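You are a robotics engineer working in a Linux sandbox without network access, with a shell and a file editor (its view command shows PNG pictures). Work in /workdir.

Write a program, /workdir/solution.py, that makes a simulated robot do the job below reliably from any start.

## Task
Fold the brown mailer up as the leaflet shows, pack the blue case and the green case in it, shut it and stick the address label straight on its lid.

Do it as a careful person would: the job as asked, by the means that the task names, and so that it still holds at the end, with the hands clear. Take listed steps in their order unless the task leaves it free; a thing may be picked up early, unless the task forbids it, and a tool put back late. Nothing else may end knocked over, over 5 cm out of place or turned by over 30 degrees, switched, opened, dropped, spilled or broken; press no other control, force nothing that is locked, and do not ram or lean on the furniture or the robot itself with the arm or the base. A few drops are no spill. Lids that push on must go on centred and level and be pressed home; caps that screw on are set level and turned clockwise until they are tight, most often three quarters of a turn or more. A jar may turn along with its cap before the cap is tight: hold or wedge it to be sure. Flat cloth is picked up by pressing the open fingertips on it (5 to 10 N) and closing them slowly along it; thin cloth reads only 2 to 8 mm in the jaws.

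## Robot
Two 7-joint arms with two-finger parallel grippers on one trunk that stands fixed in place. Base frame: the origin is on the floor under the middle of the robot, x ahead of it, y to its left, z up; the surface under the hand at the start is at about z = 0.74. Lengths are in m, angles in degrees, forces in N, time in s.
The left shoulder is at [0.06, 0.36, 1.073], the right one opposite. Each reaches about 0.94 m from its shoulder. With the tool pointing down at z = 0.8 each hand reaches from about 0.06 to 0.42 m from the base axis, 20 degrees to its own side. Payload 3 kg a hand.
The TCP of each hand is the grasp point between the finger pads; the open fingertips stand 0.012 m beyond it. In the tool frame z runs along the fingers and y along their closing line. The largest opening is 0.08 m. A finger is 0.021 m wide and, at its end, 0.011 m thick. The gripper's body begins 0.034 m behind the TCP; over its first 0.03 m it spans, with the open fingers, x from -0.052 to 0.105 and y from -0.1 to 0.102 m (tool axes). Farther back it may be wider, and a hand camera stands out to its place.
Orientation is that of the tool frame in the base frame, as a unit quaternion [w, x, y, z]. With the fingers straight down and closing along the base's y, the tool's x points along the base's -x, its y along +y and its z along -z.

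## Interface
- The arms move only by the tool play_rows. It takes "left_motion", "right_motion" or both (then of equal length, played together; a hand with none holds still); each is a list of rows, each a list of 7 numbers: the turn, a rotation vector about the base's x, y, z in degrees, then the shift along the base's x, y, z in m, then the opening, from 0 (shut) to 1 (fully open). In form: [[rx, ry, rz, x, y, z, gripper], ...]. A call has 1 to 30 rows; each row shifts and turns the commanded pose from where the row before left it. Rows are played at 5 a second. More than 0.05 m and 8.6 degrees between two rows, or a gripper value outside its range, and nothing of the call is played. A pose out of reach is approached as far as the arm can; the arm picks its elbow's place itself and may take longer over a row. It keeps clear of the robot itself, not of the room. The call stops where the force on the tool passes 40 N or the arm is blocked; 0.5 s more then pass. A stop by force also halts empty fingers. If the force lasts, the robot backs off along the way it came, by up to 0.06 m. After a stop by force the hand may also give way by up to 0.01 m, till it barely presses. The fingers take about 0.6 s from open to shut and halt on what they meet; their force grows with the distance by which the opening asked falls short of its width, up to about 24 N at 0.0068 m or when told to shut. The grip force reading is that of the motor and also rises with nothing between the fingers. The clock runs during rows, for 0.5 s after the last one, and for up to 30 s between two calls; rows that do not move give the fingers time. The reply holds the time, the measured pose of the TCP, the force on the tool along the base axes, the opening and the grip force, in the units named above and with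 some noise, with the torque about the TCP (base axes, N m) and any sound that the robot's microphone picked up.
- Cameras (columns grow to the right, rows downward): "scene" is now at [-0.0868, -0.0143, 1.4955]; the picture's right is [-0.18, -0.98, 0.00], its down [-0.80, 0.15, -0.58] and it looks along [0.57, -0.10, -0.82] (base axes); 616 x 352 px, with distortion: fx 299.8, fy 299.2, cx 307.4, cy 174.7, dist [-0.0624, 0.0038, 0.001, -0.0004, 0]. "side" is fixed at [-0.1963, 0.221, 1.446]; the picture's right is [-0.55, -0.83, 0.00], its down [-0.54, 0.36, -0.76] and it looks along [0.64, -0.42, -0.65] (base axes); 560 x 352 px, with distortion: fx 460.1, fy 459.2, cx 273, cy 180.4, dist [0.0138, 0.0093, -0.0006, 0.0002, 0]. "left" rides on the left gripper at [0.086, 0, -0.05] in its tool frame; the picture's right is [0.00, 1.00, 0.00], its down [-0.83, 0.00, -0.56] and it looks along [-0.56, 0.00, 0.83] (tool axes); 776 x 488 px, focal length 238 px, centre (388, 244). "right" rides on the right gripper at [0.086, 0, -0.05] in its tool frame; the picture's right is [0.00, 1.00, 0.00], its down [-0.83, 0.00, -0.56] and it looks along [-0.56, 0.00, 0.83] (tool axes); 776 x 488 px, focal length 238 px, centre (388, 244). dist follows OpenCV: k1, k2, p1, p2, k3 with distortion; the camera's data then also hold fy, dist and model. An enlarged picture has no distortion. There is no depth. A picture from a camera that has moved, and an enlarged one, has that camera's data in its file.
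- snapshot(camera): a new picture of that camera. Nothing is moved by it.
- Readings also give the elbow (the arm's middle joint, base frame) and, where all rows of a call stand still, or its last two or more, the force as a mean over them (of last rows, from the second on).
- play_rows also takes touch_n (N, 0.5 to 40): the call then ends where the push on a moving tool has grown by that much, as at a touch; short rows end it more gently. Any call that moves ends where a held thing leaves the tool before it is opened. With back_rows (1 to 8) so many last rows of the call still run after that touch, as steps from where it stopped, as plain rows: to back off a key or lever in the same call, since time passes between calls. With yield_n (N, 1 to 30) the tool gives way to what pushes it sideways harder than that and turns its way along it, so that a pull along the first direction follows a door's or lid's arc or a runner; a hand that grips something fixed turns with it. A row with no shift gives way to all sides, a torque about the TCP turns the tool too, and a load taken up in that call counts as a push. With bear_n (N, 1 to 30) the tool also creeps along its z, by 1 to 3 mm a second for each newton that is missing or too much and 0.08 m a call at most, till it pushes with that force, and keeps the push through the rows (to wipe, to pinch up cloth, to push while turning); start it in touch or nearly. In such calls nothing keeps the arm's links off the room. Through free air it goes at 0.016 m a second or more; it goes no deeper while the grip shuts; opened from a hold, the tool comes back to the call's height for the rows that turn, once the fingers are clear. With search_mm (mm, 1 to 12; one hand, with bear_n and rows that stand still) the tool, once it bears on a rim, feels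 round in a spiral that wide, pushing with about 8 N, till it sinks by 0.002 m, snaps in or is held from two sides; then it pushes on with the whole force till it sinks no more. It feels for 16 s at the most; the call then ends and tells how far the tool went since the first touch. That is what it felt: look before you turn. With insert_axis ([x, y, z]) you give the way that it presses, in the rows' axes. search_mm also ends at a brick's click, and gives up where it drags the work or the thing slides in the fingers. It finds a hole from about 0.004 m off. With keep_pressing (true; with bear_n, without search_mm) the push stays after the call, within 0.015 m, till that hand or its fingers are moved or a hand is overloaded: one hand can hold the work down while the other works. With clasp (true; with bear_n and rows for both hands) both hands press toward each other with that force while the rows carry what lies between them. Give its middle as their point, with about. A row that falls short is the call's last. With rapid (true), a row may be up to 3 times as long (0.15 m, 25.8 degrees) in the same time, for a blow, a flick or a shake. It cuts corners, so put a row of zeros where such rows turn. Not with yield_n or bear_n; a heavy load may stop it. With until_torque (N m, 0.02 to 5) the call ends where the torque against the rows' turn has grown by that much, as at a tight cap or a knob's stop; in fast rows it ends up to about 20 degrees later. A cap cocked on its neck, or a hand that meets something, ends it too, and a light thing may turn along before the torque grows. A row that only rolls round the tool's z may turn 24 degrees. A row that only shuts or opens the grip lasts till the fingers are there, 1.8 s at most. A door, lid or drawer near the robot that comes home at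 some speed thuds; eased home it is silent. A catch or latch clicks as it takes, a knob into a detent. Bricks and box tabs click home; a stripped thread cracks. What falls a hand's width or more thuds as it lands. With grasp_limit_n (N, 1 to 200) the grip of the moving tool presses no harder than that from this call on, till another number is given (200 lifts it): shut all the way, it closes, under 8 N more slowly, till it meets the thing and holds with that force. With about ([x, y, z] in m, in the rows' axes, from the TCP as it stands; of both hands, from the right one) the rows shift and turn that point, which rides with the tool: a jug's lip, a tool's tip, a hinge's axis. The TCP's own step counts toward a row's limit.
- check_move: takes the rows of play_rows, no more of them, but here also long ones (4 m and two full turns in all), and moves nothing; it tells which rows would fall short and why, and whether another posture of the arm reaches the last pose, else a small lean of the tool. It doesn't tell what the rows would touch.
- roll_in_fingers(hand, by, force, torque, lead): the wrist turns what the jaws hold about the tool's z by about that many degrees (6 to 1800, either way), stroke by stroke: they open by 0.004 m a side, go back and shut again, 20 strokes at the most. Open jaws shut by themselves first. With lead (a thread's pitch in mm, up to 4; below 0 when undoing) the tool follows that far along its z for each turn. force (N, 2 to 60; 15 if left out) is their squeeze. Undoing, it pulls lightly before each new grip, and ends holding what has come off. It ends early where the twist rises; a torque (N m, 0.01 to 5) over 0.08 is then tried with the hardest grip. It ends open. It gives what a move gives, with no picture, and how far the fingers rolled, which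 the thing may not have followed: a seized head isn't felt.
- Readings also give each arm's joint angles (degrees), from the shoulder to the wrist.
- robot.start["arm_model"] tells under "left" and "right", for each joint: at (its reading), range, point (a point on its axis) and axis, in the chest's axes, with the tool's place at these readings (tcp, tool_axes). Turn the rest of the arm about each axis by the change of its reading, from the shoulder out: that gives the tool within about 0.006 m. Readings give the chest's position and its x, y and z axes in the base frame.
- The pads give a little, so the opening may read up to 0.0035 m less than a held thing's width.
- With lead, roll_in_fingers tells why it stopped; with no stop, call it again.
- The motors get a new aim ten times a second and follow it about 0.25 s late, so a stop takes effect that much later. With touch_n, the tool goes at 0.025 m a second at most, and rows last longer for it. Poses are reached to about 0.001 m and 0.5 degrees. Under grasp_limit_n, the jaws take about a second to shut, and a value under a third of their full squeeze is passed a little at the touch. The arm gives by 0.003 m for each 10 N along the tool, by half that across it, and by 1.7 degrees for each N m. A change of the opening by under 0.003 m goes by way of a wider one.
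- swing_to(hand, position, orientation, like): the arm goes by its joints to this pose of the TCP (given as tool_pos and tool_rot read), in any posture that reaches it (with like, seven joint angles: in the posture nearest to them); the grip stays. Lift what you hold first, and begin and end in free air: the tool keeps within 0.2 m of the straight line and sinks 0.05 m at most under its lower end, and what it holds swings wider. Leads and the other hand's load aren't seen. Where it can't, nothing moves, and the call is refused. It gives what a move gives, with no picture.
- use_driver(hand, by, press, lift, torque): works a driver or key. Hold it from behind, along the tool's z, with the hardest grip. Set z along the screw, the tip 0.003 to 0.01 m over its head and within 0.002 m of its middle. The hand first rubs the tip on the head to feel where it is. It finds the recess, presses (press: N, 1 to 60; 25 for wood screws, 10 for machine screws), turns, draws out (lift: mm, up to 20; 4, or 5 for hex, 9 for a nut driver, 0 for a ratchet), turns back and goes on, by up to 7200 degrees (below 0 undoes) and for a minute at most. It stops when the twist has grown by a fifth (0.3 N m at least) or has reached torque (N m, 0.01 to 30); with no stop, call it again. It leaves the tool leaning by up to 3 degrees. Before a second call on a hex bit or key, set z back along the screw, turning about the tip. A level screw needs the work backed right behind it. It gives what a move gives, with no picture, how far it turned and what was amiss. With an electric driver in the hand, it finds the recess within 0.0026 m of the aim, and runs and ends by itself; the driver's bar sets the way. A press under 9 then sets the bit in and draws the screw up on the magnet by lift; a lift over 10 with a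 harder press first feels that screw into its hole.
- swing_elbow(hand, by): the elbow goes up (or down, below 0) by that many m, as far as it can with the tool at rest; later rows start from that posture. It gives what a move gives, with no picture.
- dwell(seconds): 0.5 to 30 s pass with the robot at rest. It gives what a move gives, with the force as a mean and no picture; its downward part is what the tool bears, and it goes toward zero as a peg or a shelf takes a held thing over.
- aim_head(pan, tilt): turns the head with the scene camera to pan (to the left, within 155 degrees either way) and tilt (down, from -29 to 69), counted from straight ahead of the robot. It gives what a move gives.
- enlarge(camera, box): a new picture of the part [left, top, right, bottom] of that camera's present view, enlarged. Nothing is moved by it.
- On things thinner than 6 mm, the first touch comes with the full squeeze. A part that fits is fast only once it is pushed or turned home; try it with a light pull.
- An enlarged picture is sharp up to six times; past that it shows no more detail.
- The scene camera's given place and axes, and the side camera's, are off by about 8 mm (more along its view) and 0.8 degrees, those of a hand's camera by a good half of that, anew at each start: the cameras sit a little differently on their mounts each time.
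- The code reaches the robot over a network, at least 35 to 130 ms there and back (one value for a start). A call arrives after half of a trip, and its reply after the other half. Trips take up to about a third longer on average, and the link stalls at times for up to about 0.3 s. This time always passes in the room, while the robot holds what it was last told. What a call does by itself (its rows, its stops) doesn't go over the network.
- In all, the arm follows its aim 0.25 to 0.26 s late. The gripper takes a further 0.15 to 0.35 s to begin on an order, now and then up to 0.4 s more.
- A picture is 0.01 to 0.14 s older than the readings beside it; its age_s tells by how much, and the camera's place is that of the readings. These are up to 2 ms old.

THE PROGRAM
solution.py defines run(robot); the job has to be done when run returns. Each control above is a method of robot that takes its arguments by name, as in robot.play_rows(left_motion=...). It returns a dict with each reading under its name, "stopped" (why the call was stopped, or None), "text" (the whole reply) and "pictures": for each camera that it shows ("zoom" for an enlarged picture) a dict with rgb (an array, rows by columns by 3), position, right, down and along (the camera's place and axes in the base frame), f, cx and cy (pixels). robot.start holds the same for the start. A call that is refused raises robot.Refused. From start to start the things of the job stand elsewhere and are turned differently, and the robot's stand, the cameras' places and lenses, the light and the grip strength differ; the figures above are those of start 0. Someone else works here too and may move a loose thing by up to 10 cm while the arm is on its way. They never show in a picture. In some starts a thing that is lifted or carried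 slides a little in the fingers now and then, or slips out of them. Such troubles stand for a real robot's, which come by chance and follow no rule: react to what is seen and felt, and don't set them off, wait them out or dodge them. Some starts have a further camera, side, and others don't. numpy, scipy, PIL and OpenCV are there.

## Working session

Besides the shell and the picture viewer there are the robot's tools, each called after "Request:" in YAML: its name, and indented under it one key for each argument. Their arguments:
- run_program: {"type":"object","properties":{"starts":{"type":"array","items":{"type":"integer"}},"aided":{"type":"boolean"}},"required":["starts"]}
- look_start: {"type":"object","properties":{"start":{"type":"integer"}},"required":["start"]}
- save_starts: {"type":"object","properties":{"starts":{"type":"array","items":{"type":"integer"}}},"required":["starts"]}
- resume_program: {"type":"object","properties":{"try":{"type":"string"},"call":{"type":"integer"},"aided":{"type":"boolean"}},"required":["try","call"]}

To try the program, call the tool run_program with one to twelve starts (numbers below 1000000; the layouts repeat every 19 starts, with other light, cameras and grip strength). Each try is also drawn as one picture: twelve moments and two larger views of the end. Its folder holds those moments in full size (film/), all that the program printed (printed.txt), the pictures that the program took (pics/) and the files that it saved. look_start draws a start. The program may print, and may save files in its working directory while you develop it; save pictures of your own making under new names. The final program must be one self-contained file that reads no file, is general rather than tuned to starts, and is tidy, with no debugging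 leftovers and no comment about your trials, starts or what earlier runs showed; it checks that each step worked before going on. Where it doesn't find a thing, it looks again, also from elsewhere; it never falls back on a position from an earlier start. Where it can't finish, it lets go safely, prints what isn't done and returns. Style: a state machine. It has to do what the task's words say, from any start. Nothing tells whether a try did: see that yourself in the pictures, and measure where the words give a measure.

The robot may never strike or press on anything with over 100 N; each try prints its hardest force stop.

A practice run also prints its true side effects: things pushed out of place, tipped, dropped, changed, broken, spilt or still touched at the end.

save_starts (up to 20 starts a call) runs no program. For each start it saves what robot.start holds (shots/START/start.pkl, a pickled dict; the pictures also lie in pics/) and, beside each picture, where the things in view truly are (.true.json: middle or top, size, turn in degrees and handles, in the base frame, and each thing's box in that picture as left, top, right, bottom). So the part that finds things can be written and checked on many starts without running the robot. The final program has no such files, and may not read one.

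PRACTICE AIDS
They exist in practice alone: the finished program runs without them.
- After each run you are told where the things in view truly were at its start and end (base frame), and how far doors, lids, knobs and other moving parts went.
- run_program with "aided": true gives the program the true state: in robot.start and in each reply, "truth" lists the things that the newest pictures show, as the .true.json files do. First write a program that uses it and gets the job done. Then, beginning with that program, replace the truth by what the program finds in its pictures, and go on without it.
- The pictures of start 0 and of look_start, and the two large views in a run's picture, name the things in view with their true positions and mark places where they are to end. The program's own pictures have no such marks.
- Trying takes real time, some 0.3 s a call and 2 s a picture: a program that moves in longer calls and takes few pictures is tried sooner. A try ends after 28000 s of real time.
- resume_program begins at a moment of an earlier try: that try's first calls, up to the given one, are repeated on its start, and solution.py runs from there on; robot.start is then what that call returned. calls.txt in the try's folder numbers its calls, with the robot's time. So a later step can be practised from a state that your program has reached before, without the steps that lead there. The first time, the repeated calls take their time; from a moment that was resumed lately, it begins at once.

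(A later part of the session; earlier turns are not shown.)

Request:
run_program:
  starts: [0,1,3,4,6,7,9,10,13,15,17,18]
  aided: true

```text
start 0: the program ran to its end; ended at 1002 s after 785 calls; force stops 2, the hardest at 40 N; side effects: none; picture: runs/066_start0/film.png
truly, at the start (base frame, m): brown mailer middle [0.468, -0.281, 0.742], turned 6.0 degrees; case middle [0.357, 0.013, 0.748], turned -111.0 degrees; brown mailer inside top [0.467, -0.277, 0.743], turned 6.0 degrees; case middle [0.529, 0.172, 0.748], turned -144.0 degrees; address label middle [0.456, -0.49, 0.815], turned -77.0 degrees; label feeder middle [0.505, -0.479, 0.777], turned -77.0 degrees; brown mailer left front ear middle [0.377, -0.365, 0.742], turned to -0.0 degrees (shut 90.0, open 0.0); brown mailer front wall middle [0.476, -0.355, 0.742], turned to -0.0 degrees (shut 90.0, open 0.0); brown mailer tuck flap middle [0.443, -0.066, 0.742], turned to 0.0 degrees (shut 90.0, open 0.0); brown mailer left outer wall middle [0.356, -0.294, 0.742], turned to -0.0 degrees (shut 90.0, open 0.0); brown mailer lid middle [0.451, -0.135, 0.742], turned to -0.0 degrees (shut 90.0, open 0.0); brown mailer right lid wing middle [0.543, -0.125, 0.742], turned to -0.0 degrees (shut 90.0, open 0.0); brown mailer left wall top middle [0.324, -0.297, 0.742], turned to -0.0 degrees (shut 90.0, open 0.0); brown mailer left inner wall middle [0.292, -0.301, 0.742], turned to -0.0 degrees (shut 90.0, open 0.0); brown mailer right front ear middle [0.575, -0.342, 0.742], turned to -0.0 degrees (shut 90.0, open 0.0); brown mailer left back ear middle [0.361, -0.22, 0.742], turned to 0.0 degrees (shut 90.0, open 0.0)
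truly, at the end (base frame, m): brown mailer middle [0.463, -0.084, 0.741], turned -84.0 degrees; case middle [0.467, -0.086, 0.751], turned -84.0 degrees; brown mailer inside top [0.467, -0.084, 0.743], turned -84.0 degrees; case middle [0.468, -0.084, 0.767], turned -84.0 degrees; address label middle [0.456, -0.49, 0.815], turned -77.0 degrees; guide pin middle [0.39, 0.315, 0.792], turned -90.0 degrees; guide pin middle [0.34, 0.315, 0.792], turned -90.0 degrees; brown mailer right lid wing middle [0.505, -0.151, 0.845], turned to 94.1 degrees (shut 90.0, open 0.0); small black plate middle [0.505, 0.325, 0.76], turned -90.0 degrees; pin block middle [0.365, 0.315, 0.752], turned -90.0 degrees; small black plate middle [0.505, 0.405, 0.76], turned -90.0 degrees; brown mailer right wall top middle [0.472, -0.164, 0.799], turned to 94.2 degrees (shut 90.0, open 0.0); ribbed rest middle [0.505, 0.365, 0.748], turned -90.0 degrees; label feeder middle [0.505, -0.479, 0.777], turned -77.0 degrees; brown mailer right front ear middle [0.443, -0.167, 0.771], turned to 89.3 degrees (shut 90.0, open 0.0); brown mailer right outer wall middle [0.472, -0.168, 0.771], turned to 89.5 degrees (shut 90.0, open 0.0)
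truly, parts that move: brown mailer left front ear turns from 90 (shut) to 0 (open) degrees: -0 at the start, -0 to -0 on the way, -0 at the end; brown mailer front wall turns from 90 (shut) to 0 (open) degrees: -0 at the start, -0 to -0 on the way, -0 at the end; brown mailer tuck flap turns from 90 (shut) to 0 (open) degrees: 0 at the start, 0 to 0 on the way, 0 at the end; brown mailer left outer wall turns from 90 (shut) to 0 (open) degrees: -0 at the start, -0 to -0 on the way, -0 at the end; brown mailer lid turns from 90 (shut) to 0 (open) degrees: -0 at the start, -0 to -0 on the way, -0 at the end; brown mailer right lid wing turns from 90 (shut) to 0 (open) degrees: -0 at the start, -0 to -0 on the way, -0 at the end; brown mailer left wall top turns from 90 (shut) to 0 (open) degrees: -0 at the start, -0 to -0 on the way, -0 at the end; brown mailer left inner wall turns from 90 (shut) to 0 (open) degrees: -0 at the start, -0 to -0 on the way, -0 at the end
Not done: creasing the tuck; shutting the lid; pressing the

start 1: the program ran to its end; ended at 973 s after 761 calls; force stops 3, the hardest at 40 N; side effects: none; picture: runs/066_start1/film.png
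truly, at the start (base frame, m): brown mailer middle [0.569, -0.164, 0.742], turned 41.0 degrees; case middle [0.456, 0.173, 0.748], turned 89.0 degrees; brown mailer inside top [0.567, -0.161, 0.743], turned 41.0 degrees; case middle [0.718, 0.19, 0.748], turned 48.0 degrees; address label middle [0.675, -0.398, 0.815], turned -103.0 degrees; brown mailer left front ear middle [0.541, -0.284, 0.742], turned to -0.0 degrees (shut 90.0, open 0.0); brown mailer right lid wing middle [0.543, 0.008, 0.742], turned to -0.0 degrees (shut 90.0, open 0.0); brown mailer left wall top middle [0.459, -0.259, 0.742], turned to -0.0 degrees (shut 90.0, open 0.0); label feeder middle [0.724, -0.409, 0.777], turned -103.0 degrees; brown mailer left inner wall middle [0.436, -0.279, 0.742], turned to -0.0 degrees (shut 90.0, open 0.0); brown mailer left outer wall middle [0.484, -0.238, 0.742], turned to -0.0 degrees (shut 90.0, open 0.0); brown mailer tuck flap middle [0.428, 0.0, 0.742], turned to 0.0 degrees (shut 90.0, open 0.0); brown mailer front wall middle [0.618, -0.22, 0.742], turned to -0.0 degrees (shut 90.0, open 0.0); guide pin middle [0.49, 0.365, 0.792], turned -90.0 degrees; guide pin middle [0.54, 0.365, 0.792], turned -90.0 degrees; brown mailer lid middle [0.473, -0.053, 0.742], turned to -0.0 degrees (shut 90.0, open 0.0)
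truly, at the end (base frame, m): brown mailer middle [0.476, -0.045, 0.741], turned -85.0 degrees; case middle [0.478, -0.045, 0.751], turned 95.0 degrees; brown mailer inside top [0.48, -0.044, 0.743], turned -85.0 degrees; case middle [0.478, -0.044, 0.767], turned 95.0 degrees; address label middle [0.675, -0.398, 0.815], turned -103.0 degrees; guide pin middle [0.49, 0.365, 0.792], turned -90.0 degrees; guide pin middle [0.54, 0.365, 0.792], turned -90.0 degrees; pin block middle [0.515, 0.365, 0.752], turned -90.0 degrees; brown mailer right lid wing middle [0.516, -0.112, 0.844], turned to 94.0 degrees (shut 90.0, open 0.0); brown mailer right wall top middle [0.483, -0.125, 0.799], turned to 93.3 degrees (shut 90.0, open 0.0); brown mailer right front ear middle [0.455, -0.127, 0.771], turned to 89.3 degrees (shut 90.0, open 0.0); brown mailer right outer wall middle [0.484, -0.128, 0.771], turned to 89.5 degrees (shut 90.0, open 0.0); brown mailer right inner wall middle [0.483, -0.121, 0.771], turned to 86.0 degrees (shut 90.0, open 0.0); brown mailer right back ear middle [0.512, -0.122, 0.771], turned to 89.3 degrees (shut 90.0, open 0.0); small black plate middle [0.655, 0.375, 0.76], turned -90.0 degrees; nest tray middle [0.515, 0.54, 0.757], turned -90.0 degrees
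truly, parts that move: brown mailer left front ear turns from 90 (shut) to 0 (open) degrees: -0 at the start, -0 to -0 on the way, -0 at the end; brown mailer right lid wing turns from 90 (shut) to 0 (open) degrees: -0 at the start, -0 to -0 on the way, -0 at the end; brown mailer left wall top turns from 90 (shut) to 0 (open) degrees: -0 at the start, -0 to -0 on the way, -0 at the end; brown mailer left inner wall turns from 90 (shut) to 0 (open) degrees: -0 at the start, -0 to -0 on the way, -0 at the end; brown mailer left outer wall turns from 90 (shut) to 0 (open) degrees: -0 at the start, -0 to -0 on the way, -0 at the end; brown mailer tuck flap turns from 90 (shut) to 0 (open) degrees: 0 at the start, 0 to 0 on the way, 0 at the end; brown mailer front wall turns from 90 (shut) to 0 (open) degrees: -0 at the start, -0 to -0 on the way, -0 at the end; brown mailer lid turns from 90 (shut) to 0 (open) degrees: -0 at the start, -0 to -0 on the way, 0 at the end
Not done: creasing the tuck; shutting the lid; pressing the

start 3: the program ran to its end; ended at 615 s after 449 calls; force stops 0; side effects: none; picture: runs/066_start3/film.png
truly, at the start (base frame, m): brown mailer middle [0.594, -0.087, 0.742], turned 84.0 degrees; case middle [0.479, 0.205, 0.748], turned 64.0 degrees; brown mailer inside top [0.59, -0.087, 0.743], turned 84.0 degrees; case middle [0.621, 0.231, 0.748], turned -119.0 degrees; address label middle [0.498, -0.437, 0.815], turned -54.0 degrees; label feeder middle [0.538, -0.407, 0.777], turned -54.0 degrees; brown mailer left inner wall middle [0.576, -0.263, 0.742], turned to -0.0 degrees (shut 90.0, open 0.0); brown mailer left wall top middle [0.579, -0.232, 0.742], turned to -0.0 degrees (shut 90.0, open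 0.0); brown mailer left outer wall middle [0.583, -0.199, 0.742], turned to -0.0 degrees (shut 90.0, open 0.0); brown mailer left back ear middle [0.511, -0.179, 0.742], turned to 0.0 degrees (shut 90.0, open 0.0); brown mailer left lid wing middle [0.438, -0.165, 0.742], turned to -0.0 degrees (shut 90.0, open 0.0); small black plate middle [0.555, 0.375, 0.76], turned -90.0 degrees; brown mailer right inner wall middle [0.612, 0.088, 0.742], turned to -0.0 degrees (shut 90.0, open 0.0); guide pin middle [0.44, 0.365, 0.792], turned -90.0 degrees; brown mailer left front ear middle [0.657, -0.194, 0.742], turned to -0.0 degrees (shut 90.0, open 0.0); brown mailer right wall top middle [0.609, 0.057, 0.742], turned to -0.0 degrees (shut 90.0, open 0.0)
truly, at the end (base frame, m): brown mailer middle [0.445, 0.01, 0.742], turned -101.0 degrees; case middle [0.705, 0.243, 0.748], turned 90.0 degrees; brown mailer inside top [0.449, 0.009, 0.743], turned -101.0 degrees; case middle [0.617, 0.231, 0.748], turned -117.0 degrees; address label middle [0.498, -0.437, 0.815], turned -54.0 degrees; guide pin middle [0.44, 0.365, 0.792], turned -90.0 degrees; guide pin middle [0.39, 0.365, 0.792], turned -90.0 degrees; pin block middle [0.415, 0.365, 0.752], turned -90.0 degrees; label feeder middle [0.538, -0.407, 0.777], turned -54.0 degrees; small black plate middle [0.555, 0.375, 0.76], turned -90.0 degrees; small black plate middle [0.555, 0.455, 0.76], turned -90.0 degrees; ribbed rest middle [0.555, 0.415, 0.748], turned -90.0 degrees; brown mailer right inner wall middle [0.414, -0.16, 0.758], turned to 0.8 degrees (shut 90.0, open 0.0); brown mailer left inner wall middle [0.478, 0.183, 0.742], turned to 0.4 degrees (shut 90.0, open 0.0); nest tray middle [0.415,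 0.54, 0.757], turned -90.0 degrees; brown mailer left front ear middle [0.411, 0.116, 0.769], turned to -12.7 degrees (shut 90.0, open 0.0)
truly, parts that move: brown mailer left inner wall turns from 90 (shut) to 0 (open) degrees: -0 at the start, -0 to -0 on the way, -0 at the end; brown mailer left wall top turns from 90 (shut) to 0 (open) degrees: -0 at the start, -0 to -0 on the way, -0 at the end; brown mailer left outer wall turns from 90 (shut) to 0 (open) degrees: -0 at the start, -0 to -0 on the way, -0 at the end; brown mailer left back ear turns from 90 (shut) to 0 (open) degrees: 0 at the start, 0 to 0 on the way, 0 at the end; brown mailer left lid wing turns from 90 (shut) to 0 (open) degrees: -0 at the start, -0 to -0 on the way, -0 at the end; brown mailer right inner wall turns from 90 (shut) to 0 (open) degrees: -0 at the start, -0 to -0 on the way, -0 at the end; brown mailer left front ear turns from 90 (shut) to 0 (open) degrees: -0 at the start, -0 to -0 on the way, -0 at the end; brown mailer right wall top turns from 90 (shut) to 0 (open) degrees: -0 at the start, -0 to -0 on the way, -0 at the end
Not done: setting the back wall upright; rolling the right s

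start 4: the program ran to its end; ended at 976 s after 813 calls; force stops 13, the hardest at 40 N; side effects: none; picture: runs/066_start4/film.png
truly, at the start (base frame, m): brown mailer middle [0.342, -0.054, 0.741], turned -113.0 degrees; case middle [0.504, 0.095, 0.748], turned 81.0 degrees; brown mailer inside top [0.346, -0.055, 0.743], turned -113.0 degrees; case middle [0.417, 0.22, 0.748], turned -35.0 degrees; address label middle [0.513, -0.339, 0.815], turned -90.0 degrees; label feeder middle [0.563, -0.339, 0.777], turned -90.0 degrees; leaflet middle [0.777, -0.147, 0.873], turned -93.0 degrees; brown mailer right lid wing middle [0.442, -0.196, 0.741], turned to 0.0 degrees (shut 90.0, open 0.0); brown mailer tuck flap middle [0.542, -0.137, 0.741], turned to -0.0 degrees (shut 90.0, open 0.0); brown mailer left inner wall middle [0.41, 0.109, 0.741], turned to -0.0 degrees (shut 90.0, open 0.0); brown mailer left wall top middle [0.398, 0.08, 0.741], turned to -0.0 degrees (shut 90.0, open 0.0); brown mailer left back ear middle [0.448, 0.01, 0.741], turned to 0.0 degrees (shut 90.0, open 0.0); brown mailer left lid wing middle [0.514, -0.025, 0.741], turned to 0.0 degrees (shut 90.0, open 0.0); brown mailer left outer wall middle [0.386, 0.05, 0.741], turned to -0.0 degrees (shut 90.0, open 0.0); brown mailer lid middle [0.478, -0.111, 0.741], turned to -0.0 degrees (shut 90.0, open 0.0); brown mailer right back ear middle [0.371, -0.174, 0.741], turned to 0.0 degrees (shut 90.0, open 0.0)
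truly, at the end (base frame, m): brown mailer middle [0.444, 0.041, 0.742], turned -100.0 degrees; case middle [0.704, 0.243, 0.748], turned 90.0 degrees; brown mailer inside top [0.448, 0.04, 0.744], turned -100.0 degrees; case middle [0.626, 0.243, 0.748], turned -90.0 degrees; address label middle [0.514, -0.354, 0.815], turned -85.0 degrees; guide pin middle [0.34, 0.365, 0.792], turned -90.0 degrees; small black plate middle [0.455, 0.375, 0.76], turned -90.0 degrees; guide pin middle [0.29, 0.365, 0.792], turned -90.0 degrees; label feeder middle [0.563, -0.349, 0.777], turned -85.0 degrees; small black plate middle [0.455, 0.455, 0.76], turned -90.0 degrees; ribbed rest middle [0.455, 0.415, 0.748], turned -90.0 degrees; pin block middle [0.315, 0.365, 0.752], turned -90.0 degrees; brown mailer left inner wall middle [0.475, 0.215, 0.743], turned to 0.8 degrees (shut 90.0, open 0.0); brown mailer left front ear middle [0.408, 0.148, 0.77], turned to -12.8 degrees (shut 90.0, open 0.0); brown mailer left wall top middle [0.47, 0.184, 0.743], turned to -0.2 degrees (shut 90.0, open 0.0); gripper head middle [0.555, 0.545, 0.793], turned -90.0 degrees
truly, parts that move: brown mailer right lid wing turns from 90 (shut) to 0 (open) degrees: 0 at the start, 0 to 0 on the way, 0 at the end; brown mailer tuck flap turns from 90 (shut) to 0 (open) degrees: -0 at the start, -0 to -0 on the way, -0 at the end; brown mailer left inner wall turns from 90 (shut) to 0 (open) degrees: -0 at the start, -0 to -0 on the way, -0 at the end; brown mailer left wall top turns from 90 (shut) to 0 (open) degrees: -0 at the start, -0 to 0.1 on the way, 0.1 at the end; brown mailer left back ear turns from 90 (shut) to 0 (open) degrees: 0 at the start, 0 to 0 on the way, 0 at the end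; brown mailer left lid wing turns from 90 (shut) to 0 (open) degrees: 0 at the start, 0 to 0 on the way, 0 at the end; brown mailer left outer wall turns from 90 (shut) to 0 (open) degrees: -0 at the start, -0 to -0 on the way, -0 at the end; brown mailer lid turns from 90 (shut) to 0 (open) degrees: -0 at the start, -0 to -0 on the way, -0 at the end
Not done: keeping the back wall upright; folding the left ea

start 6: the program ran to its end; ended at 635 s after 460 calls; force stops 1, the hardest at 40 N; side effects: none; picture: runs/066_start6/film.png
truly, at the start (base frame, m): brown mailer middle [0.631, -0.062, 0.742], turned -117.0 degrees; case middle [0.731, 0.275, 0.748], turned 156.0 degrees; brown mailer inside top [0.635, -0.064, 0.743], turned -117.0 degrees; case middle [0.781, 0.133, 0.748], turned -16.0 degrees; address label middle [0.797, -0.39, 0.815], turned -119.0 degrees; guide pin middle [0.59, 0.365, 0.792], turned -90.0 degrees; guide pin middle [0.64, 0.365, 0.792], turned -90.0 degrees; pin block middle [0.615, 0.365, 0.752], turned -90.0 degrees; brown mailer left front ear middle [0.612, 0.059, 0.742], turned to -0.0 degrees (shut 90.0, open 0.0); brown mailer right inner wall middle [0.551, -0.22, 0.742], turned to -0.0 degrees (shut 90.0, open 0.0); brown mailer right wall top middle [0.566, -0.192, 0.742], turned to -0.0 degrees (shut 90.0, open 0.0); brown mailer right back ear middle [0.651, -0.184, 0.742], turned to -0.0 degrees (shut 90.0, open 0.0); brown mailer right lid wing middle [0.72, -0.212, 0.742], turned to -0.0 degrees (shut 90.0, open 0.0); brown mailer right outer wall middle [0.58, -0.163, 0.742], turned to -0.0 degrees (shut 90.0, open 0.0); brown mailer left inner wall middle [0.711, 0.095, 0.742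], turned to -0.0 degrees (shut 90.0, open 0.0); brown mailer left wall top middle [0.697, 0.067, 0.742], turned to -0.0 degrees (shut 90.0, open 0.0)
truly, at the end (base frame, m): brown mailer middle [0.549, 0.014, 0.742], turned -97.0 degrees; case middle [0.719, 0.246, 0.748], turned 90.0 degrees; brown mailer inside top [0.553, 0.013, 0.744], turned -97.0 degrees; case middle [0.798, 0.246, 0.748], turned -90.0 degrees; address label middle [0.797, -0.39, 0.815], turned -119.0 degrees; guide pin middle [0.59, 0.365, 0.792], turned -90.0 degrees; guide pin middle [0.64, 0.365, 0.792], turned -90.0 degrees; pin block middle [0.615, 0.365, 0.752], turned -90.0 degrees; brown mailer left front ear middle [0.507, 0.118, 0.769], turned to -13.0 degrees (shut 90.0, open 0.0); brown mailer left inner wall middle [0.569, 0.189, 0.743], turned to 0.7 degrees (shut 90.0, open 0.0); brown mailer left wall top middle [0.566, 0.158, 0.743], turned to -0.4 degrees (shut 90.0, open 0.0); brown mailer right wall top middle [0.54, -0.067, 0.8], turned to 89.8 degrees (shut 90.0, open 0.0); brown mailer left outer wall middle [0.562, 0.125, 0.743], turned to -0.5 degrees (shut 90.0, open 0.0); brown mailer right front ear middle [0.51, -0.063, 0.771], turned to 89.3 degrees (shut 90.0, open 0.0); nest tray middle [0.615, 0.54, 0.757], turned -90.0 degrees; brown mailer right outer wall middle [0.539, -0.07, 0.771], turned to 89.4 degrees (shut 90.0, open 0.0)
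truly, parts that move: brown mailer left front ear turns from 90 (shut) to 0 (open) degrees: -0 at the start, -0 to -0 on the way, 0 at the end; brown mailer right inner wall turns from 90 (shut) to 0 (open) degrees: -0 at the start, -0 to -0 on the way, -0 at the end; brown mailer right wall top turns from 90 (shut) to 0 (open) degrees: -0 at the start, -0 to -0 on the way, -0 at the end; brown mailer right back ear turns from 90 (shut) to 0 (open) degrees: -0 at the start, -0 to -0 on the way, -0 at the end; brown mailer right lid wing turns from 90 (shut) to 0 (open) degrees: -0 at the start, -0 to -0 on the way, -0 at the end; brown mailer right outer wall turns from 90 (shut) to 0 (open) degrees: -0 at the start, -0 to -0 on the way, 0 at the end; brown mailer left inner wall turns from 90 (shut) to 0 (open) degrees: -0 at the start, -0 to -0 on the way, -0 at the end; brown mailer left wall top turns from 90 (shut) to 0 (open) degrees: -0 at the start, -0 to -0 on the way, -0 at the end
Not done: keeping the back wall upright; folding the left ea

start 7: the program ran to its end; ended at 687 s after 508 calls; force stops 2, the hardest at 40 N; side effects: none; picture: runs/066_start7/film.png
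truly, at the start (base frame, m): brown mailer middle [0.716, -0.092, 0.742], turned 100.0 degrees; case middle [0.451, 0.064, 0.748], turned -42.0 degrees; brown mailer inside top [0.712, -0.092, 0.743], turned 100.0 degrees; case middle [0.566, 0.12, 0.748], turned 94.0 degrees; address label middle [0.434, -0.477, 0.815], turned -69.0 degrees; guide pin middle [0.49, 0.315, 0.792], turned -90.0 degrees; guide pin middle [0.44, 0.315, 0.792], turned -90.0 degrees; label feeder middle [0.48, -0.459, 0.777], turned -69.0 degrees; pin block middle [0.465, 0.315, 0.752], turned -90.0 degrees; brown mailer left lid wing middle [0.587, -0.209, 0.742], turned to -0.0 degrees (shut 90.0, open 0.0); small black plate middle [0.605, 0.325, 0.76], turned -90.0 degrees; brown mailer left back ear middle [0.661, -0.203, 0.742], turned to 0.0 degrees (shut 90.0, open 0.0); brown mailer right lid wing middle [0.554, -0.026, 0.742], turned to -0.0 degrees (shut 90.0, open 0.0); brown mailer right inner wall middle [0.684, 0.082, 0.742], turned to -0.0 degrees (shut 90.0, open 0.0); brown mailer right back ear middle [0.626, -0.007, 0.742], turned to -0.0 degrees (shut 90.0, open 0.0); brown mailer left inner wall middle [0.747, -0.265, 0.742], turned to -0.0 degrees (shut 90.0, open 0.0)
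truly, at the end (base frame, m): brown mailer middle [0.447, -0.044, 0.742], turned -101.0 degrees; case middle [0.624, 0.189, 0.748], turned -90.0 degrees; brown mailer inside top [0.451, -0.045, 0.743], turned -101.0 degrees; case middle [0.705, 0.189, 0.748], turned 90.0 degrees; address label middle [0.434, -0.477, 0.815], turned -69.0 degrees; guide pin middle [0.44, 0.315, 0.792], turned -90.0 degrees; guide pin middle [0.49, 0.315, 0.792], turned -90.0 degrees; pin block middle [0.465, 0.315, 0.752], turned -90.0 degrees; label feeder middle [0.48, -0.459, 0.777], turned -69.0 degrees; brown mailer right inner wall middle [0.415, -0.213, 0.758], turned to 3.2 degrees (shut 90.0, open 0.0); nest tray middle [0.465, 0.49, 0.757], turned -90.0 degrees; small black plate middle [0.605, 0.325, 0.76], turned -90.0 degrees; brown mailer right lid wing middle [0.559, -0.16, 0.796], turned to 4.8 degrees (shut 90.0, open 0.0); brown mailer right wall top middle [0.42, -0.186, 0.743], turned to 25.6 degrees (shut 90.0, open 0.0); small black plate middle [0.605, 0.405, 0.76], turned -90.0 degrees; ribbed rest middle [0.605, 0.365, 0.748], turned -90.0 degrees
truly, parts that move: brown mailer left lid wing turns from 90 (shut) to 0 (open) degrees: -0 at the start, -0 to -0 on the way, -0 at the end; brown mailer left back ear turns from 90 (shut) to 0 (open) degrees: 0 at the start, 0 to 0 on the way, 0 at the end; brown mailer right lid wing turns from 90 (shut) to 0 (open) degrees: -0 at the start, -0 to -0 on the way, -0 at the end; brown mailer right inner wall turns from 90 (shut) to 0 (open) degrees: -0 at the start, -0 to -0 on the way, -0 at the end; brown mailer right back ear turns from 90 (shut) to 0 (open) degrees: -0 at the start, -0 to -0 on the way, -0 at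 the end; brown mailer left inner wall turns from 90 (shut) to 0 (open) degrees: -0 at the start, -0 to -0 on the way, -0 at the end; brown mailer tuck flap turns from 90 (shut) to 0 (open) degrees: 0 at the start, 0 to 0 on the way, 0 at the end; brown mailer lid turns from 90 (shut) to 0 (open) degrees: -0 at the start, -0 to -0 on the way, -0 at the end
Not done: setting the back wall upright; rolling the right s

start 9: the program ran to its end; ended at 676 s after 496 calls; force stops 2, the hardest at 40 N; side effects: none; picture: runs/066_start9/film.png
truly, at the start (base frame, m): brown mailer middle [0.452, -0.288, 0.742], turned 23.0 degrees; case middle [0.349, 0.041, 0.748], turned -102.0 degrees; brown mailer inside top [0.451, -0.285, 0.743], turned 23.0 degrees; case middle [0.536, 0.036, 0.748], turned -21.0 degrees; address label middle [0.549, -0.439, 0.815], turned -118.0 degrees; brown mailer left front ear middle [0.389, -0.394, 0.742], turned to -0.0 degrees (shut 90.0, open 0.0); label feeder middle [0.593, -0.462, 0.777], turned -118.0 degrees; brown mailer front wall middle [0.481, -0.357, 0.742], turned to -0.0 degrees (shut 90.0, open 0.0); brown mailer left outer wall middle [0.349, -0.332, 0.742], turned to -0.0 degrees (shut 90.0, open 0.0); brown mailer left wall top middle [0.319, -0.345, 0.742], turned to -0.0 degrees (shut 90.0, open 0.0); brown mailer left inner wall middle [0.29, -0.357, 0.742], turned to -0.0 degrees (shut 90.0, open 0.0); brown mailer right front ear middle [0.572, -0.317, 0.742], turned to -0.0 degrees (shut 90.0, open 0.0); brown mailer tuck flap middle [0.368, -0.089, 0.742], turned to 0.0 degrees (shut 90.0, open 0.0); brown mailer left back ear middle [0.332, -0.26, 0.742], turned to 0.0 degrees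 (shut 90.0, open 0.0); brown mailer right lid wing middle [0.48, -0.117, 0.742], turned to -0.0 degrees (shut 90.0, open 0.0); brown mailer lid middle [0.395, -0.153, 0.742], turned to -0.0 degrees (shut 90.0, open 0.0)
truly, at the end (base frame, m): brown mailer middle [0.453, -0.065, 0.742], turned -98.0 degrees; case middle [0.624, 0.138, 0.748], turned -90.0 degrees; brown mailer inside top [0.457, -0.065, 0.743], turned -98.0 degrees; case middle [0.705, 0.14, 0.748], turned -90.0 degrees; address label middle [0.549, -0.439, 0.815], turned -118.0 degrees; guide pin middle [0.39, 0.265, 0.792], turned -90.0 degrees; guide pin middle [0.34, 0.265, 0.792], turned -90.0 degrees; small black plate middle [0.505, 0.355, 0.76], turned -90.0 degrees; small black plate middle [0.505, 0.275, 0.76], turned -90.0 degrees; brown mailer right inner wall middle [0.429, -0.235, 0.759], turned to 0.8 degrees (shut 90.0, open 0.0); pin block middle [0.365, 0.265, 0.752], turned -90.0 degrees; ribbed rest middle [0.505, 0.315, 0.748], turned -90.0 degrees; nest tray middle [0.365, 0.44, 0.757], turned -90.0 degrees; gripper head middle [0.605, 0.445, 0.793], turned -90.0 degrees; brown mailer right wall top middle [0.433, -0.208, 0.743], turned to 29.1 degrees (shut 90.0, open 0.0); brown mailer right lid wing middle [0.567, -0.174, 0.8], turned to 5.5 degrees (shut 90.0, open 0.0)
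truly, parts that move: brown mailer left front ear turns from 90 (shut) to 0 (open) degrees: -0 at the start, -0 to -0 on the way, 0 at the end; brown mailer front wall turns from 90 (shut) to 0 (open) degrees: -0 at the start, -0 to -0 on the way, -0 at the end; brown mailer left outer wall turns from 90 (shut) to 0 (open) degrees: -0 at the start, -0 to -0 on the way, -0 at the end; brown mailer left wall top turns from 90 (shut) to 0 (open) degrees: -0 at the start, -0 to -0 on the way, -0 at the end; brown mailer left inner wall turns from 90 (shut) to 0 (open) degrees: -0 at the start, -0 to -0 on the way, -0 at the end; brown mailer right front ear turns from 90 (shut) to 0 (open) degrees: -0 at the start, -0 to -0 on the way, 0 at the end; brown mailer tuck flap turns from 90 (shut) to 0 (open) degrees: 0 at the start, 0 to 0 on the way, 0 at the end; brown mailer left back ear turns from 90 (shut) to 0 (open) degrees: 0 at the start, 0 to 0 on the way, 0 at the end
Not done: setting the back wall upright; rolling the right s

start 10: the program ran to its end; ended at 1124 s after 860 calls; force stops 0; side effects: none; picture: runs/066_start10/film.png
truly, at the start (base frame, m): brown mailer middle [0.54, -0.098, 0.742], turned -105.0 degrees; case middle [0.68, 0.104, 0.748], turned 70.0 degrees; brown mailer inside top [0.544, -0.099, 0.743], turned -105.0 degrees; case middle [0.767, 0.226, 0.748], turned -29.0 degrees; address label middle [0.64, -0.358, 0.815], turned -119.0 degrees; brown mailer right inner wall middle [0.494, -0.269, 0.742], turned to -0.0 degrees (shut 90.0, open 0.0); brown mailer right wall top middle [0.502, -0.238, 0.742], turned to -0.0 degrees (shut 90.0, open 0.0); guide pin middle [0.54, 0.365, 0.792], turned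 -90.0 degrees; brown mailer right outer wall middle [0.511, -0.207, 0.742], turned to -0.0 degrees (shut 90.0, open 0.0); guide pin middle [0.49, 0.365, 0.792], turned -90.0 degrees; brown mailer right front ear middle [0.444, -0.175, 0.742], turned to -0.0 degrees (shut 90.0, open 0.0); brown mailer right back ear middle [0.585, -0.214, 0.742], turned to -0.0 degrees (shut 90.0, open 0.0); pin block middle [0.515, 0.365, 0.752], turned -90.0 degrees; small black plate middle [0.655, 0.375, 0.76], turned -90.0 degrees; brown mailer right lid wing middle [0.658, -0.227, 0.742], turned to -0.0 degrees (shut 90.0, open 0.0); brown mailer front wall middle [0.469, -0.079, 0.742], turned to -0.0 degrees (shut 90.0, open 0.0)
truly, at the end (base frame, m): brown mailer middle [0.496, -0.035, 0.741], turned -85.0 degrees; case middle [0.496, -0.035, 0.751], turned 95.0 degrees; brown mailer inside top [0.5, -0.035, 0.743], turned -85.0 degrees; case middle [0.496, -0.036, 0.767], turned -86.0 degrees; address label middle [0.494, -0.053, 0.807], turned -85.0 degrees; guide pin middle [0.49, 0.365, 0.792], turned -90.0 degrees; guide pin middle [0.54, 0.365, 0.792], turned -90.0 degrees; pin block middle [0.515, 0.365, 0.752], turned -90.0 degrees; brown mailer right wall top middle [0.503, -0.115, 0.799], turned to 93.0 degrees (shut 90.0, open 0.0); brown mailer right front ear middle [0.475, -0.118, 0.771], turned to 89.3 degrees (shut 90.0, open 0.0); brown mailer right lid wing middle [0.504, -0.105, 0.784], turned to 94.6 degrees (shut 90.0, open 0.0); brown mailer right outer wall middle [0.504, -0.119, 0.771], turned to 89.5 degrees (shut 90.0, open 0.0); nest tray middle [0.515, 0.54, 0.757], turned -90.0 degrees; small black plate middle [0.655, 0.375, 0.76], turned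 -90.0 degrees; brown mailer right inner wall middle [0.503, -0.112, 0.771], turned to 86.3 degrees (shut 90.0, open 0.0); brown mailer right back ear middle [0.53, -0.113, 0.769], turned to 89.3 degrees (shut 90.0, open 0.0)
truly, parts that move: brown mailer right inner wall turns from 90 (shut) to 0 (open) degrees: -0 at the start, -0 to -0 on the way, -0 at the end; brown mailer right wall top turns from 90 (shut) to 0 (open) degrees: -0 at the start, -0 to -0 on the way, -0 at the end; brown mailer right outer wall turns from 90 (shut) to 0 (open) degrees: -0 at the start, -0 to -0 on the way, 0 at the end; brown mailer right front ear turns from 90 (shut) to 0 (open) degrees: -0 at the start, -0 to -0 on the way, -0 at the end; brown mailer right back ear turns from 90 (shut) to 0 (open) degrees: -0 at the start, -0 to -0 on the way, -0 at the end; brown mailer right lid wing turns from 90 (shut) to 0 (open) degrees: -0 at the start, -0 to -0 on the way, 0 at the end; brown mailer front wall turns from 90 (shut) to 0 (open) degrees: -0 at the start, -0 to -0 on the way, -0 at the end; brown mailer back wall turns from 90 (shut) to 0 (open) degrees: -0.1 at the start, -0.1 to -0.1 on the way, -0.1 at the end
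label on lid [18.2 -1.7] -0.0
label on lid [18.1 -1.2] 0.4
The mailer is folded, packed, shut and labelled.

start 13: the program ran to its end; ended at 987 s after 702 calls; force stops 2, the hardest at 40 N; side effects: none; picture: runs/066_start13/film.png
truly, at the start (base frame, m): brown mailer middle [0.671, -0.094, 0.742], turned 155.0 degrees; case middle [0.522, 0.176, 0.748], turned 105.0 degrees; brown mailer inside top [0.669, -0.098, 0.743], turned 155.0 degrees; case middle [0.772, 0.157, 0.748], turned -65.0 degrees; address label middle [0.661, -0.47, 0.815], turned -90.0 degrees; guide pin middle [0.59, 0.315, 0.792], turned -90.0 degrees; brown mailer tuck flap middle [0.58, -0.29, 0.742], turned to 0.0 degrees (shut 90.0, open 0.0); brown mailer lid middle [0.609, -0.228, 0.742], turned to -0.0 degrees (shut 90.0, open 0.0); guide pin middle [0.54, 0.315, 0.792], turned -90.0 degrees; brown mailer left lid wing middle [0.693, -0.266, 0.742], turned to -0.0 degrees (shut 90.0, open 0.0); label feeder middle [0.711, -0.47, 0.777], turned -90.0 degrees; brown mailer right lid wing middle [0.525, -0.188, 0.742], turned to -0.0 degrees (shut 90.0, open 0.0); brown mailer back wall middle [0.64, -0.162, 0.742], turned to -0.1 degrees (shut 90.0, open 0.0); small black plate middle [0.705, 0.325, 0.76], turned -90.0 degrees; pin block middle [0.565, 0.315, 0.752], turned -90.0 degrees; brown mailer left back ear middle [0.731, -0.202, 0.742], turned to 0.0 degrees (shut 90.0, open 0.0)
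truly, at the end (base frame, m): brown mailer middle [0.514, -0.109, 0.742], turned -96.0 degrees; case middle [0.667, 0.189, 0.748], turned 90.0 degrees; brown mailer inside top [0.518, -0.109, 0.743], turned -96.0 degrees; case middle [0.747, 0.191, 0.748], turned -90.0 degrees; address label middle [0.661, -0.47, 0.815], turned -90.0 degrees; guide pin middle [0.54, 0.315, 0.792], turned -90.0 degrees; brown mailer right wall top middle [0.505, -0.189, 0.799], turned to 95.1 degrees (shut 90.0, open 0.0); guide pin middle [0.59, 0.315, 0.792], turned -90.0 degrees; brown mailer right front ear middle [0.478, -0.185, 0.77], turned to 89.3 degrees (shut 90.0, open 0.0); brown mailer right outer wall middle [0.505, -0.192, 0.771], turned to 89.4 degrees (shut 90.0, open 0.0); pin block middle [0.565, 0.315, 0.752], turned -90.0 degrees; brown mailer right inner wall middle [0.506, -0.185, 0.771], turned to 84.2 degrees (shut 90.0, open 0.0); brown mailer right lid wing middle [0.61, -0.213, 0.807], turned to -1.5 degrees (shut 90.0, open 0.0); brown mailer right back ear middle [0.541, -0.192, 0.774], turned to 89.2 degrees (shut 90.0, open 0.0); nest tray middle [0.565, 0.49, 0.757], turned -90.0 degrees; brown mailer front wall middle [0.467, -0.103, 0.77], turned to 85.9 degrees (shut 90.0, open 0.0)
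truly, parts that move: brown mailer tuck flap turns from 90 (shut) to 0 (open) degrees: 0 at the start, 0 to 0 on the way, 0 at the end; brown mailer lid turns from 90 (shut) to 0 (open) degrees: -0 at the start, -0 to -0 on the way, -0 at the end; brown mailer left lid wing turns from 90 (shut) to 0 (open) degrees: -0 at the start, -0 to -0 on the way, -0 at the end; brown mailer right lid wing turns from 90 (shut) to 0 (open) degrees: -0 at the start, -0 to -0 on the way, -0 at the end; brown mailer back wall turns from 90 (shut) to 0 (open) degrees: -0.1 at the start, -0.1 to -0.1 on the way, -0.1 at the end; brown mailer left back ear turns from 90 (shut) to 0 (open) degrees: 0 at the start, 0 to 0 on the way, 0 at the end; brown mailer right back ear turns from 90 (shut) to 0 (open) degrees: -0 at the start, -0 to -0 on the way, -0 at the end; brown mailer front wall turns from 90 (shut) to 0 (open) degrees: -0 at the start, -0 to -0 on the way, -0 at the end
Not done: raising the left side; rolling the left side in; p

start 15: the program ran to its end; ended at 696 s after 498 calls; force stops 5, the hardest at 40 N; side effects: none; picture: runs/066_start15/film.png
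truly, at the start (base frame, m): brown mailer middle [0.49, -0.317, 0.742], turned 85.0 degrees; case middle [0.452, 0.128, 0.748], turned 87.0 degrees; brown mailer inside top [0.486, -0.316, 0.743], turned 85.0 degrees; case middle [0.404, -0.038, 0.748], turned 136.0 degrees; address label middle [0.603, -0.527, 0.815], turned -79.0 degrees; brown mailer left inner wall middle [0.475, -0.492, 0.742], turned to -0.0 degrees (shut 90.0, open 0.0); brown mailer left wall top middle [0.478, -0.461, 0.742], turned to -0.0 degrees (shut 90.0, open 0.0); brown mailer left outer wall middle [0.48, -0.429, 0.742], turned to -0.0 degrees (shut 90.0, open 0.0); brown mailer left back ear middle [0.409, -0.41, 0.742], turned to 0.0 degrees (shut 90.0, open 0.0); brown mailer left front ear middle [0.554, -0.422, 0.742], turned to -0.0 degrees (shut 90.0, open 0.0); label feeder middle [0.652, -0.517, 0.777], turned -79.0 degrees; brown mailer left lid wing middle [0.335, -0.397, 0.742], turned to -0.0 degrees (shut 90.0, open 0.0); brown mailer back wall middle [0.415, -0.311, 0.742], turned to -0.1 degrees (shut 90.0, open 0.0); brown mailer front wall middle [0.564, -0.323, 0.742], turned to -0.0 degrees (shut 90.0, open 0.0); brown mailer lid middle [0.343, -0.305, 0.742], turned to -0.1 degrees (shut 90.0, open 0.0); brown mailer tuck flap middle [0.274, -0.299, 0.741], turned to -0.0 degrees (shut 90.0, open 0.0)
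truly, at the end (base frame, m): brown mailer middle [0.45, -0.112, 0.742], turned -98.0 degrees; case middle [0.704, 0.142, 0.748], turned 89.0 degrees; brown mailer inside top [0.454, -0.112, 0.743], turned -98.0 degrees; case middle [0.625, 0.142, 0.748], turned 90.0 degrees; address label middle [0.603, -0.527, 0.815], turned -79.0 degrees; guide pin middle [0.44, 0.265, 0.792], turned -90.0 degrees; guide pin middle [0.39, 0.265, 0.792], turned -90.0 degrees; brown mailer right inner wall middle [0.427, -0.282, 0.759], turned to 4.1 degrees (shut 90.0, open 0.0); pin block middle [0.415, 0.265, 0.752], turned -90.0 degrees; nest tray middle [0.415, 0.44, 0.757], turned -90.0 degrees; small black plate middle [0.555, 0.355, 0.76], turned -90.0 degrees; brown mailer right wall top middle [0.43, -0.255, 0.743], turned to 26.0 degrees (shut 90.0, open 0.0); brown mailer right front ear middle [0.41, -0.187, 0.771], turned to 88.9 degrees (shut 90.0, open 0.0); small black plate middle [0.555, 0.275, 0.76], turned -90.0 degrees; brown mailer right lid wing middle [0.571, -0.222, 0.788], turned to 6.4 degrees (shut 90.0, open 0.0); brown mailer right back ear middle [0.502, -0.198, 0.77], turned to 95.0 degrees (shut 90.0, open 0.0)
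truly, parts that move: brown mailer left inner wall turns from 90 (shut) to 0 (open) degrees: -0 at the start, -0 to -0 on the way, -0 at the end; brown mailer left wall top turns from 90 (shut) to 0 (open) degrees: -0 at the start, -0 to -0 on the way, -0 at the end; brown mailer left outer wall turns from 90 (shut) to 0 (open) degrees: -0 at the start, -0 to -0 on the way, -0 at the end; brown mailer left back ear turns from 90 (shut) to 0 (open) degrees: 0 at the start, 0 to 0 on the way, 0 at the end; brown mailer left front ear turns from 90 (shut) to 0 (open) degrees: -0 at the start, -0 to -0 on the way, -0 at the end; brown mailer left lid wing turns from 90 (shut) to 0 (open) degrees: -0 at the start, -0 to -0 on the way, -0 at the end; brown mailer back wall turns from 90 (shut) to 0 (open) degrees: -0.1 at the start, -0.1 to -0.1 on the way, -0.1 at the end; brown mailer front wall turns from 90 (shut) to 0 (open) degrees: -0 at the start, -0 to -0 on the way, -0 at the end
Not done: setting the back wall upright; rolling the right s

start 17: the program ran to its end; ended at 594 s after 446 calls; force stops 0; side effects: none; picture: runs/066_start17/film.png
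truly, at the start (base frame, m): brown mailer middle [0.595, -0.063, 0.742], turned 46.0 degrees; case middle [0.544, 0.209, 0.748], turned 46.0 degrees; brown mailer inside top [0.592, -0.061, 0.743], turned 46.0 degrees; case middle [0.714, 0.157, 0.748], turned -170.0 degrees; address label middle [0.515, -0.418, 0.815], turned -84.0 degrees; brown mailer right lid wing middle [0.554, 0.106, 0.742], turned to -0.0 degrees (shut 90.0, open 0.0); brown mailer right back ear middle [0.612, 0.059, 0.742], turned to -0.0 degrees (shut 90.0, open 0.0); guide pin middle [0.54, 0.365, 0.792], turned -90.0 degrees; label feeder middle [0.565, -0.413, 0.777], turned -84.0 degrees; guide pin middle [0.49, 0.365, 0.792], turned -90.0 degrees; brown mailer right inner wall middle [0.717, 0.063, 0.742], turned to -0.0 degrees (shut 90.0, open 0.0); brown mailer right wall top middle [0.695, 0.04, 0.742], turned to -0.0 degrees (shut 90.0, open 0.0); brown mailer lid middle [0.489, 0.039, 0.742], turned to -0.0 degrees (shut 90.0, open 0.0); brown mailer right outer wall middle [0.673, 0.017, 0.742], turned to -0.0 degrees (shut 90.0, open 0.0); brown mailer tuck flap middle [0.439, 0.087, 0.742], turned to 0.0 degrees (shut 90.0, open 0.0); brown mailer back wall middle [0.541, -0.011, 0.742], turned to -0.1 degrees (shut 90.0, open 0.0)
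truly, at the end (base frame, m): brown mailer middle [0.466, -0.014, 0.742], turned -97.0 degrees; case middle [0.636, 0.238, 0.748], turned 90.0 degrees; brown mailer inside top [0.47, -0.014, 0.743], turned -97.0 degrees; case middle [0.715, 0.241, 0.748], turned -90.0 degrees; address label middle [0.515, -0.418, 0.815], turned -84.0 degrees; guide pin middle [0.49, 0.365, 0.792], turned -90.0 degrees; guide pin middle [0.54, 0.365, 0.792], turned -90.0 degrees; pin block middle [0.515, 0.365, 0.752], turned -90.0 degrees; label feeder middle [0.565, -0.413, 0.777], turned -84.0 degrees; brown mailer right inner wall middle [0.445, -0.185, 0.758], turned to 0.8 degrees (shut 90.0, open 0.0); brown mailer right wall top middle [0.449, -0.157, 0.743], turned to 28.1 degrees (shut 90.0, open 0.0); brown mailer left inner wall middle [0.487, 0.161, 0.742], turned to 0.2 degrees (shut 90.0, open 0.0); brown mailer right lid wing middle [0.582, -0.121, 0.801], turned to 4.5 degrees (shut 90.0, open 0.0); nest tray middle [0.515, 0.54, 0.757], turned -90.0 degrees; small black plate middle [0.655, 0.375, 0.76], turned -90.0 degrees; brown mailer right outer wall middle [0.453, -0.125, 0.742], turned to 0.2 degrees (shut 90.0, open 0.0)
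truly, parts that move: brown mailer right lid wing turns from 90 (shut) to 0 (open) degrees: -0 at the start, -0 to -0 on the way, -0 at the end; brown mailer right back ear turns from 90 (shut) to 0 (open) degrees: -0 at the start, -0 to -0 on the way, -0 at the end; brown mailer right inner wall turns from 90 (shut) to 0 (open) degrees: -0 at the start, -0 to -0 on the way, -0 at the end; brown mailer right wall top turns from 90 (shut) to 0 (open) degrees: -0 at the start, -0 to -0 on the way, -0 at the end; brown mailer lid turns from 90 (shut) to 0 (open) degrees: -0 at the start, -0 to -0 on the way, -0 at the end; brown mailer right outer wall turns from 90 (shut) to 0 (open) degrees: -0 at the start, -0 to -0 on the way, -0 at the end; brown mailer tuck flap turns from 90 (shut) to 0 (open) degrees: 0 at the start, 0 to 0 on the way, 0 at the end; brown mailer back wall turns from 90 (shut) to 0 (open) degrees: -0.1 at the start, -0.1 to -0 on the way, -0 at the end
Not done: setting the back wall upright; rolling the right s

start 18: the program ran to its end; ended at 538 s after 414 calls; force stops 1, the hardest at 40 N; side effects: none; picture: runs/066_start18/film.png
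truly, at the start (base frame, m): brown mailer middle [0.506, -0.101, 0.742], turned -84.0 degrees; case middle [0.502, 0.146, 0.748], turned 5.0 degrees; brown mailer inside top [0.51, -0.1, 0.743], turned -84.0 degrees; case middle [0.658, 0.142, 0.748], turned 80.0 degrees; address label middle [0.629, -0.439, 0.815], turned -58.0 degrees; brown mailer left inner wall middle [0.488, 0.075, 0.742], turned to -0.0 degrees (shut 90.0, open 0.0); brown mailer left back ear middle [0.568, 0.005, 0.742], turned to 0.0 degrees (shut 90.0, open 0.0); brown mailer left wall top middle [0.491, 0.043, 0.742], turned to -0.0 degrees (shut 90.0, open 0.0); brown mailer left lid wing middle [0.642, 0.006, 0.742], turned to -0.0 degrees (shut 90.0, open 0.0); guide pin middle [0.54, 0.365, 0.792], turned -90.0 degrees; brown mailer left outer wall middle [0.494, 0.011, 0.742], turned to -0.0 degrees (shut 90.0, open 0.0); guide pin middle [0.49, 0.365, 0.792], turned -90.0 degrees; brown mailer right inner wall middle [0.523, -0.276, 0.742], turned to -0.0 degrees (shut 90.0, open 0.0); label feeder middle [0.672, -0.413, 0.777], turned -58.0 degrees; brown mailer right wall top middle [0.52, -0.245, 0.742], turned to -0.0 degrees (shut 90.0, open 0.0); small black plate middle [0.655, 0.375, 0.76], turned -90.0 degrees
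truly, at the end (base frame, m): brown mailer middle [0.464, 0.004, 0.742], turned -96.0 degrees; case middle [0.631, 0.24, 0.748], turned 90.0 degrees; brown mailer inside top [0.468, 0.004, 0.743], turned -96.0 degrees; case middle [0.71, 0.239, 0.748], turned 90.0 degrees; address label middle [0.629, -0.439, 0.815], turned -58.0 degrees; guide pin middle [0.49, 0.365, 0.792], turned -90.0 degrees; guide pin middle [0.54, 0.365, 0.792], turned -90.0 degrees; pin block middle [0.515, 0.365, 0.752], turned -90.0 degrees; brown mailer right inner wall middle [0.444, -0.166, 0.759], turned to 4.7 degrees (shut 90.0, open 0.0); brown mailer left inner wall middle [0.483, 0.18, 0.742], turned to 1.2 degrees (shut 90.0, open 0.0); brown mailer left front ear middle [0.42, 0.109, 0.768], turned to -14.6 degrees (shut 90.0, open 0.0); brown mailer left wall top middle [0.48, 0.148, 0.742], turned to -0.1 degrees (shut 90.0, open 0.0); brown mailer right wall top middle [0.447, -0.139, 0.743], turned to 26.2 degrees (shut 90.0, open 0.0); nest tray middle [0.515, 0.54, 0.757], turned -90.0 degrees; small black plate middle [0.655, 0.375, 0.76], turned -90.0 degrees; label feeder middle [0.672, -0.413, 0.777], turned -58.0 degrees
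truly, parts that move: brown mailer left inner wall turns from 90 (shut) to 0 (open) degrees: -0 at the start, -0 to -0 on the way, -0 at the end; brown mailer left back ear turns from 90 (shut) to 0 (open) degrees: 0 at the start, 0 to 0 on the way, 0 at the end; brown mailer left wall top turns from 90 (shut) to 0 (open) degrees: -0 at the start, -0 to -0 on the way, -0 at the end; brown mailer left lid wing turns from 90 (shut) to 0 (open) degrees: -0 at the start, -0 to -0 on the way, -0 at the end; brown mailer left outer wall turns from 90 (shut) to 0 (open) degrees: -0 at the start, -0 to -0 on the way, -0 at the end; brown mailer right inner wall turns from 90 (shut) to 0 (open) degrees: -0 at the start, -0 to -0 on the way, -0 at the end; brown mailer right wall top turns from 90 (shut) to 0 (open) degrees: -0 at the start, -0 to -0 on the way, -0 at the end; brown mailer right outer wall turns from 90 (shut) to 0 (open) degrees: -0 at the start, -0 to -0 on the way, 0 at the end
Not done: setting the back wall upright; rolling the right s
```

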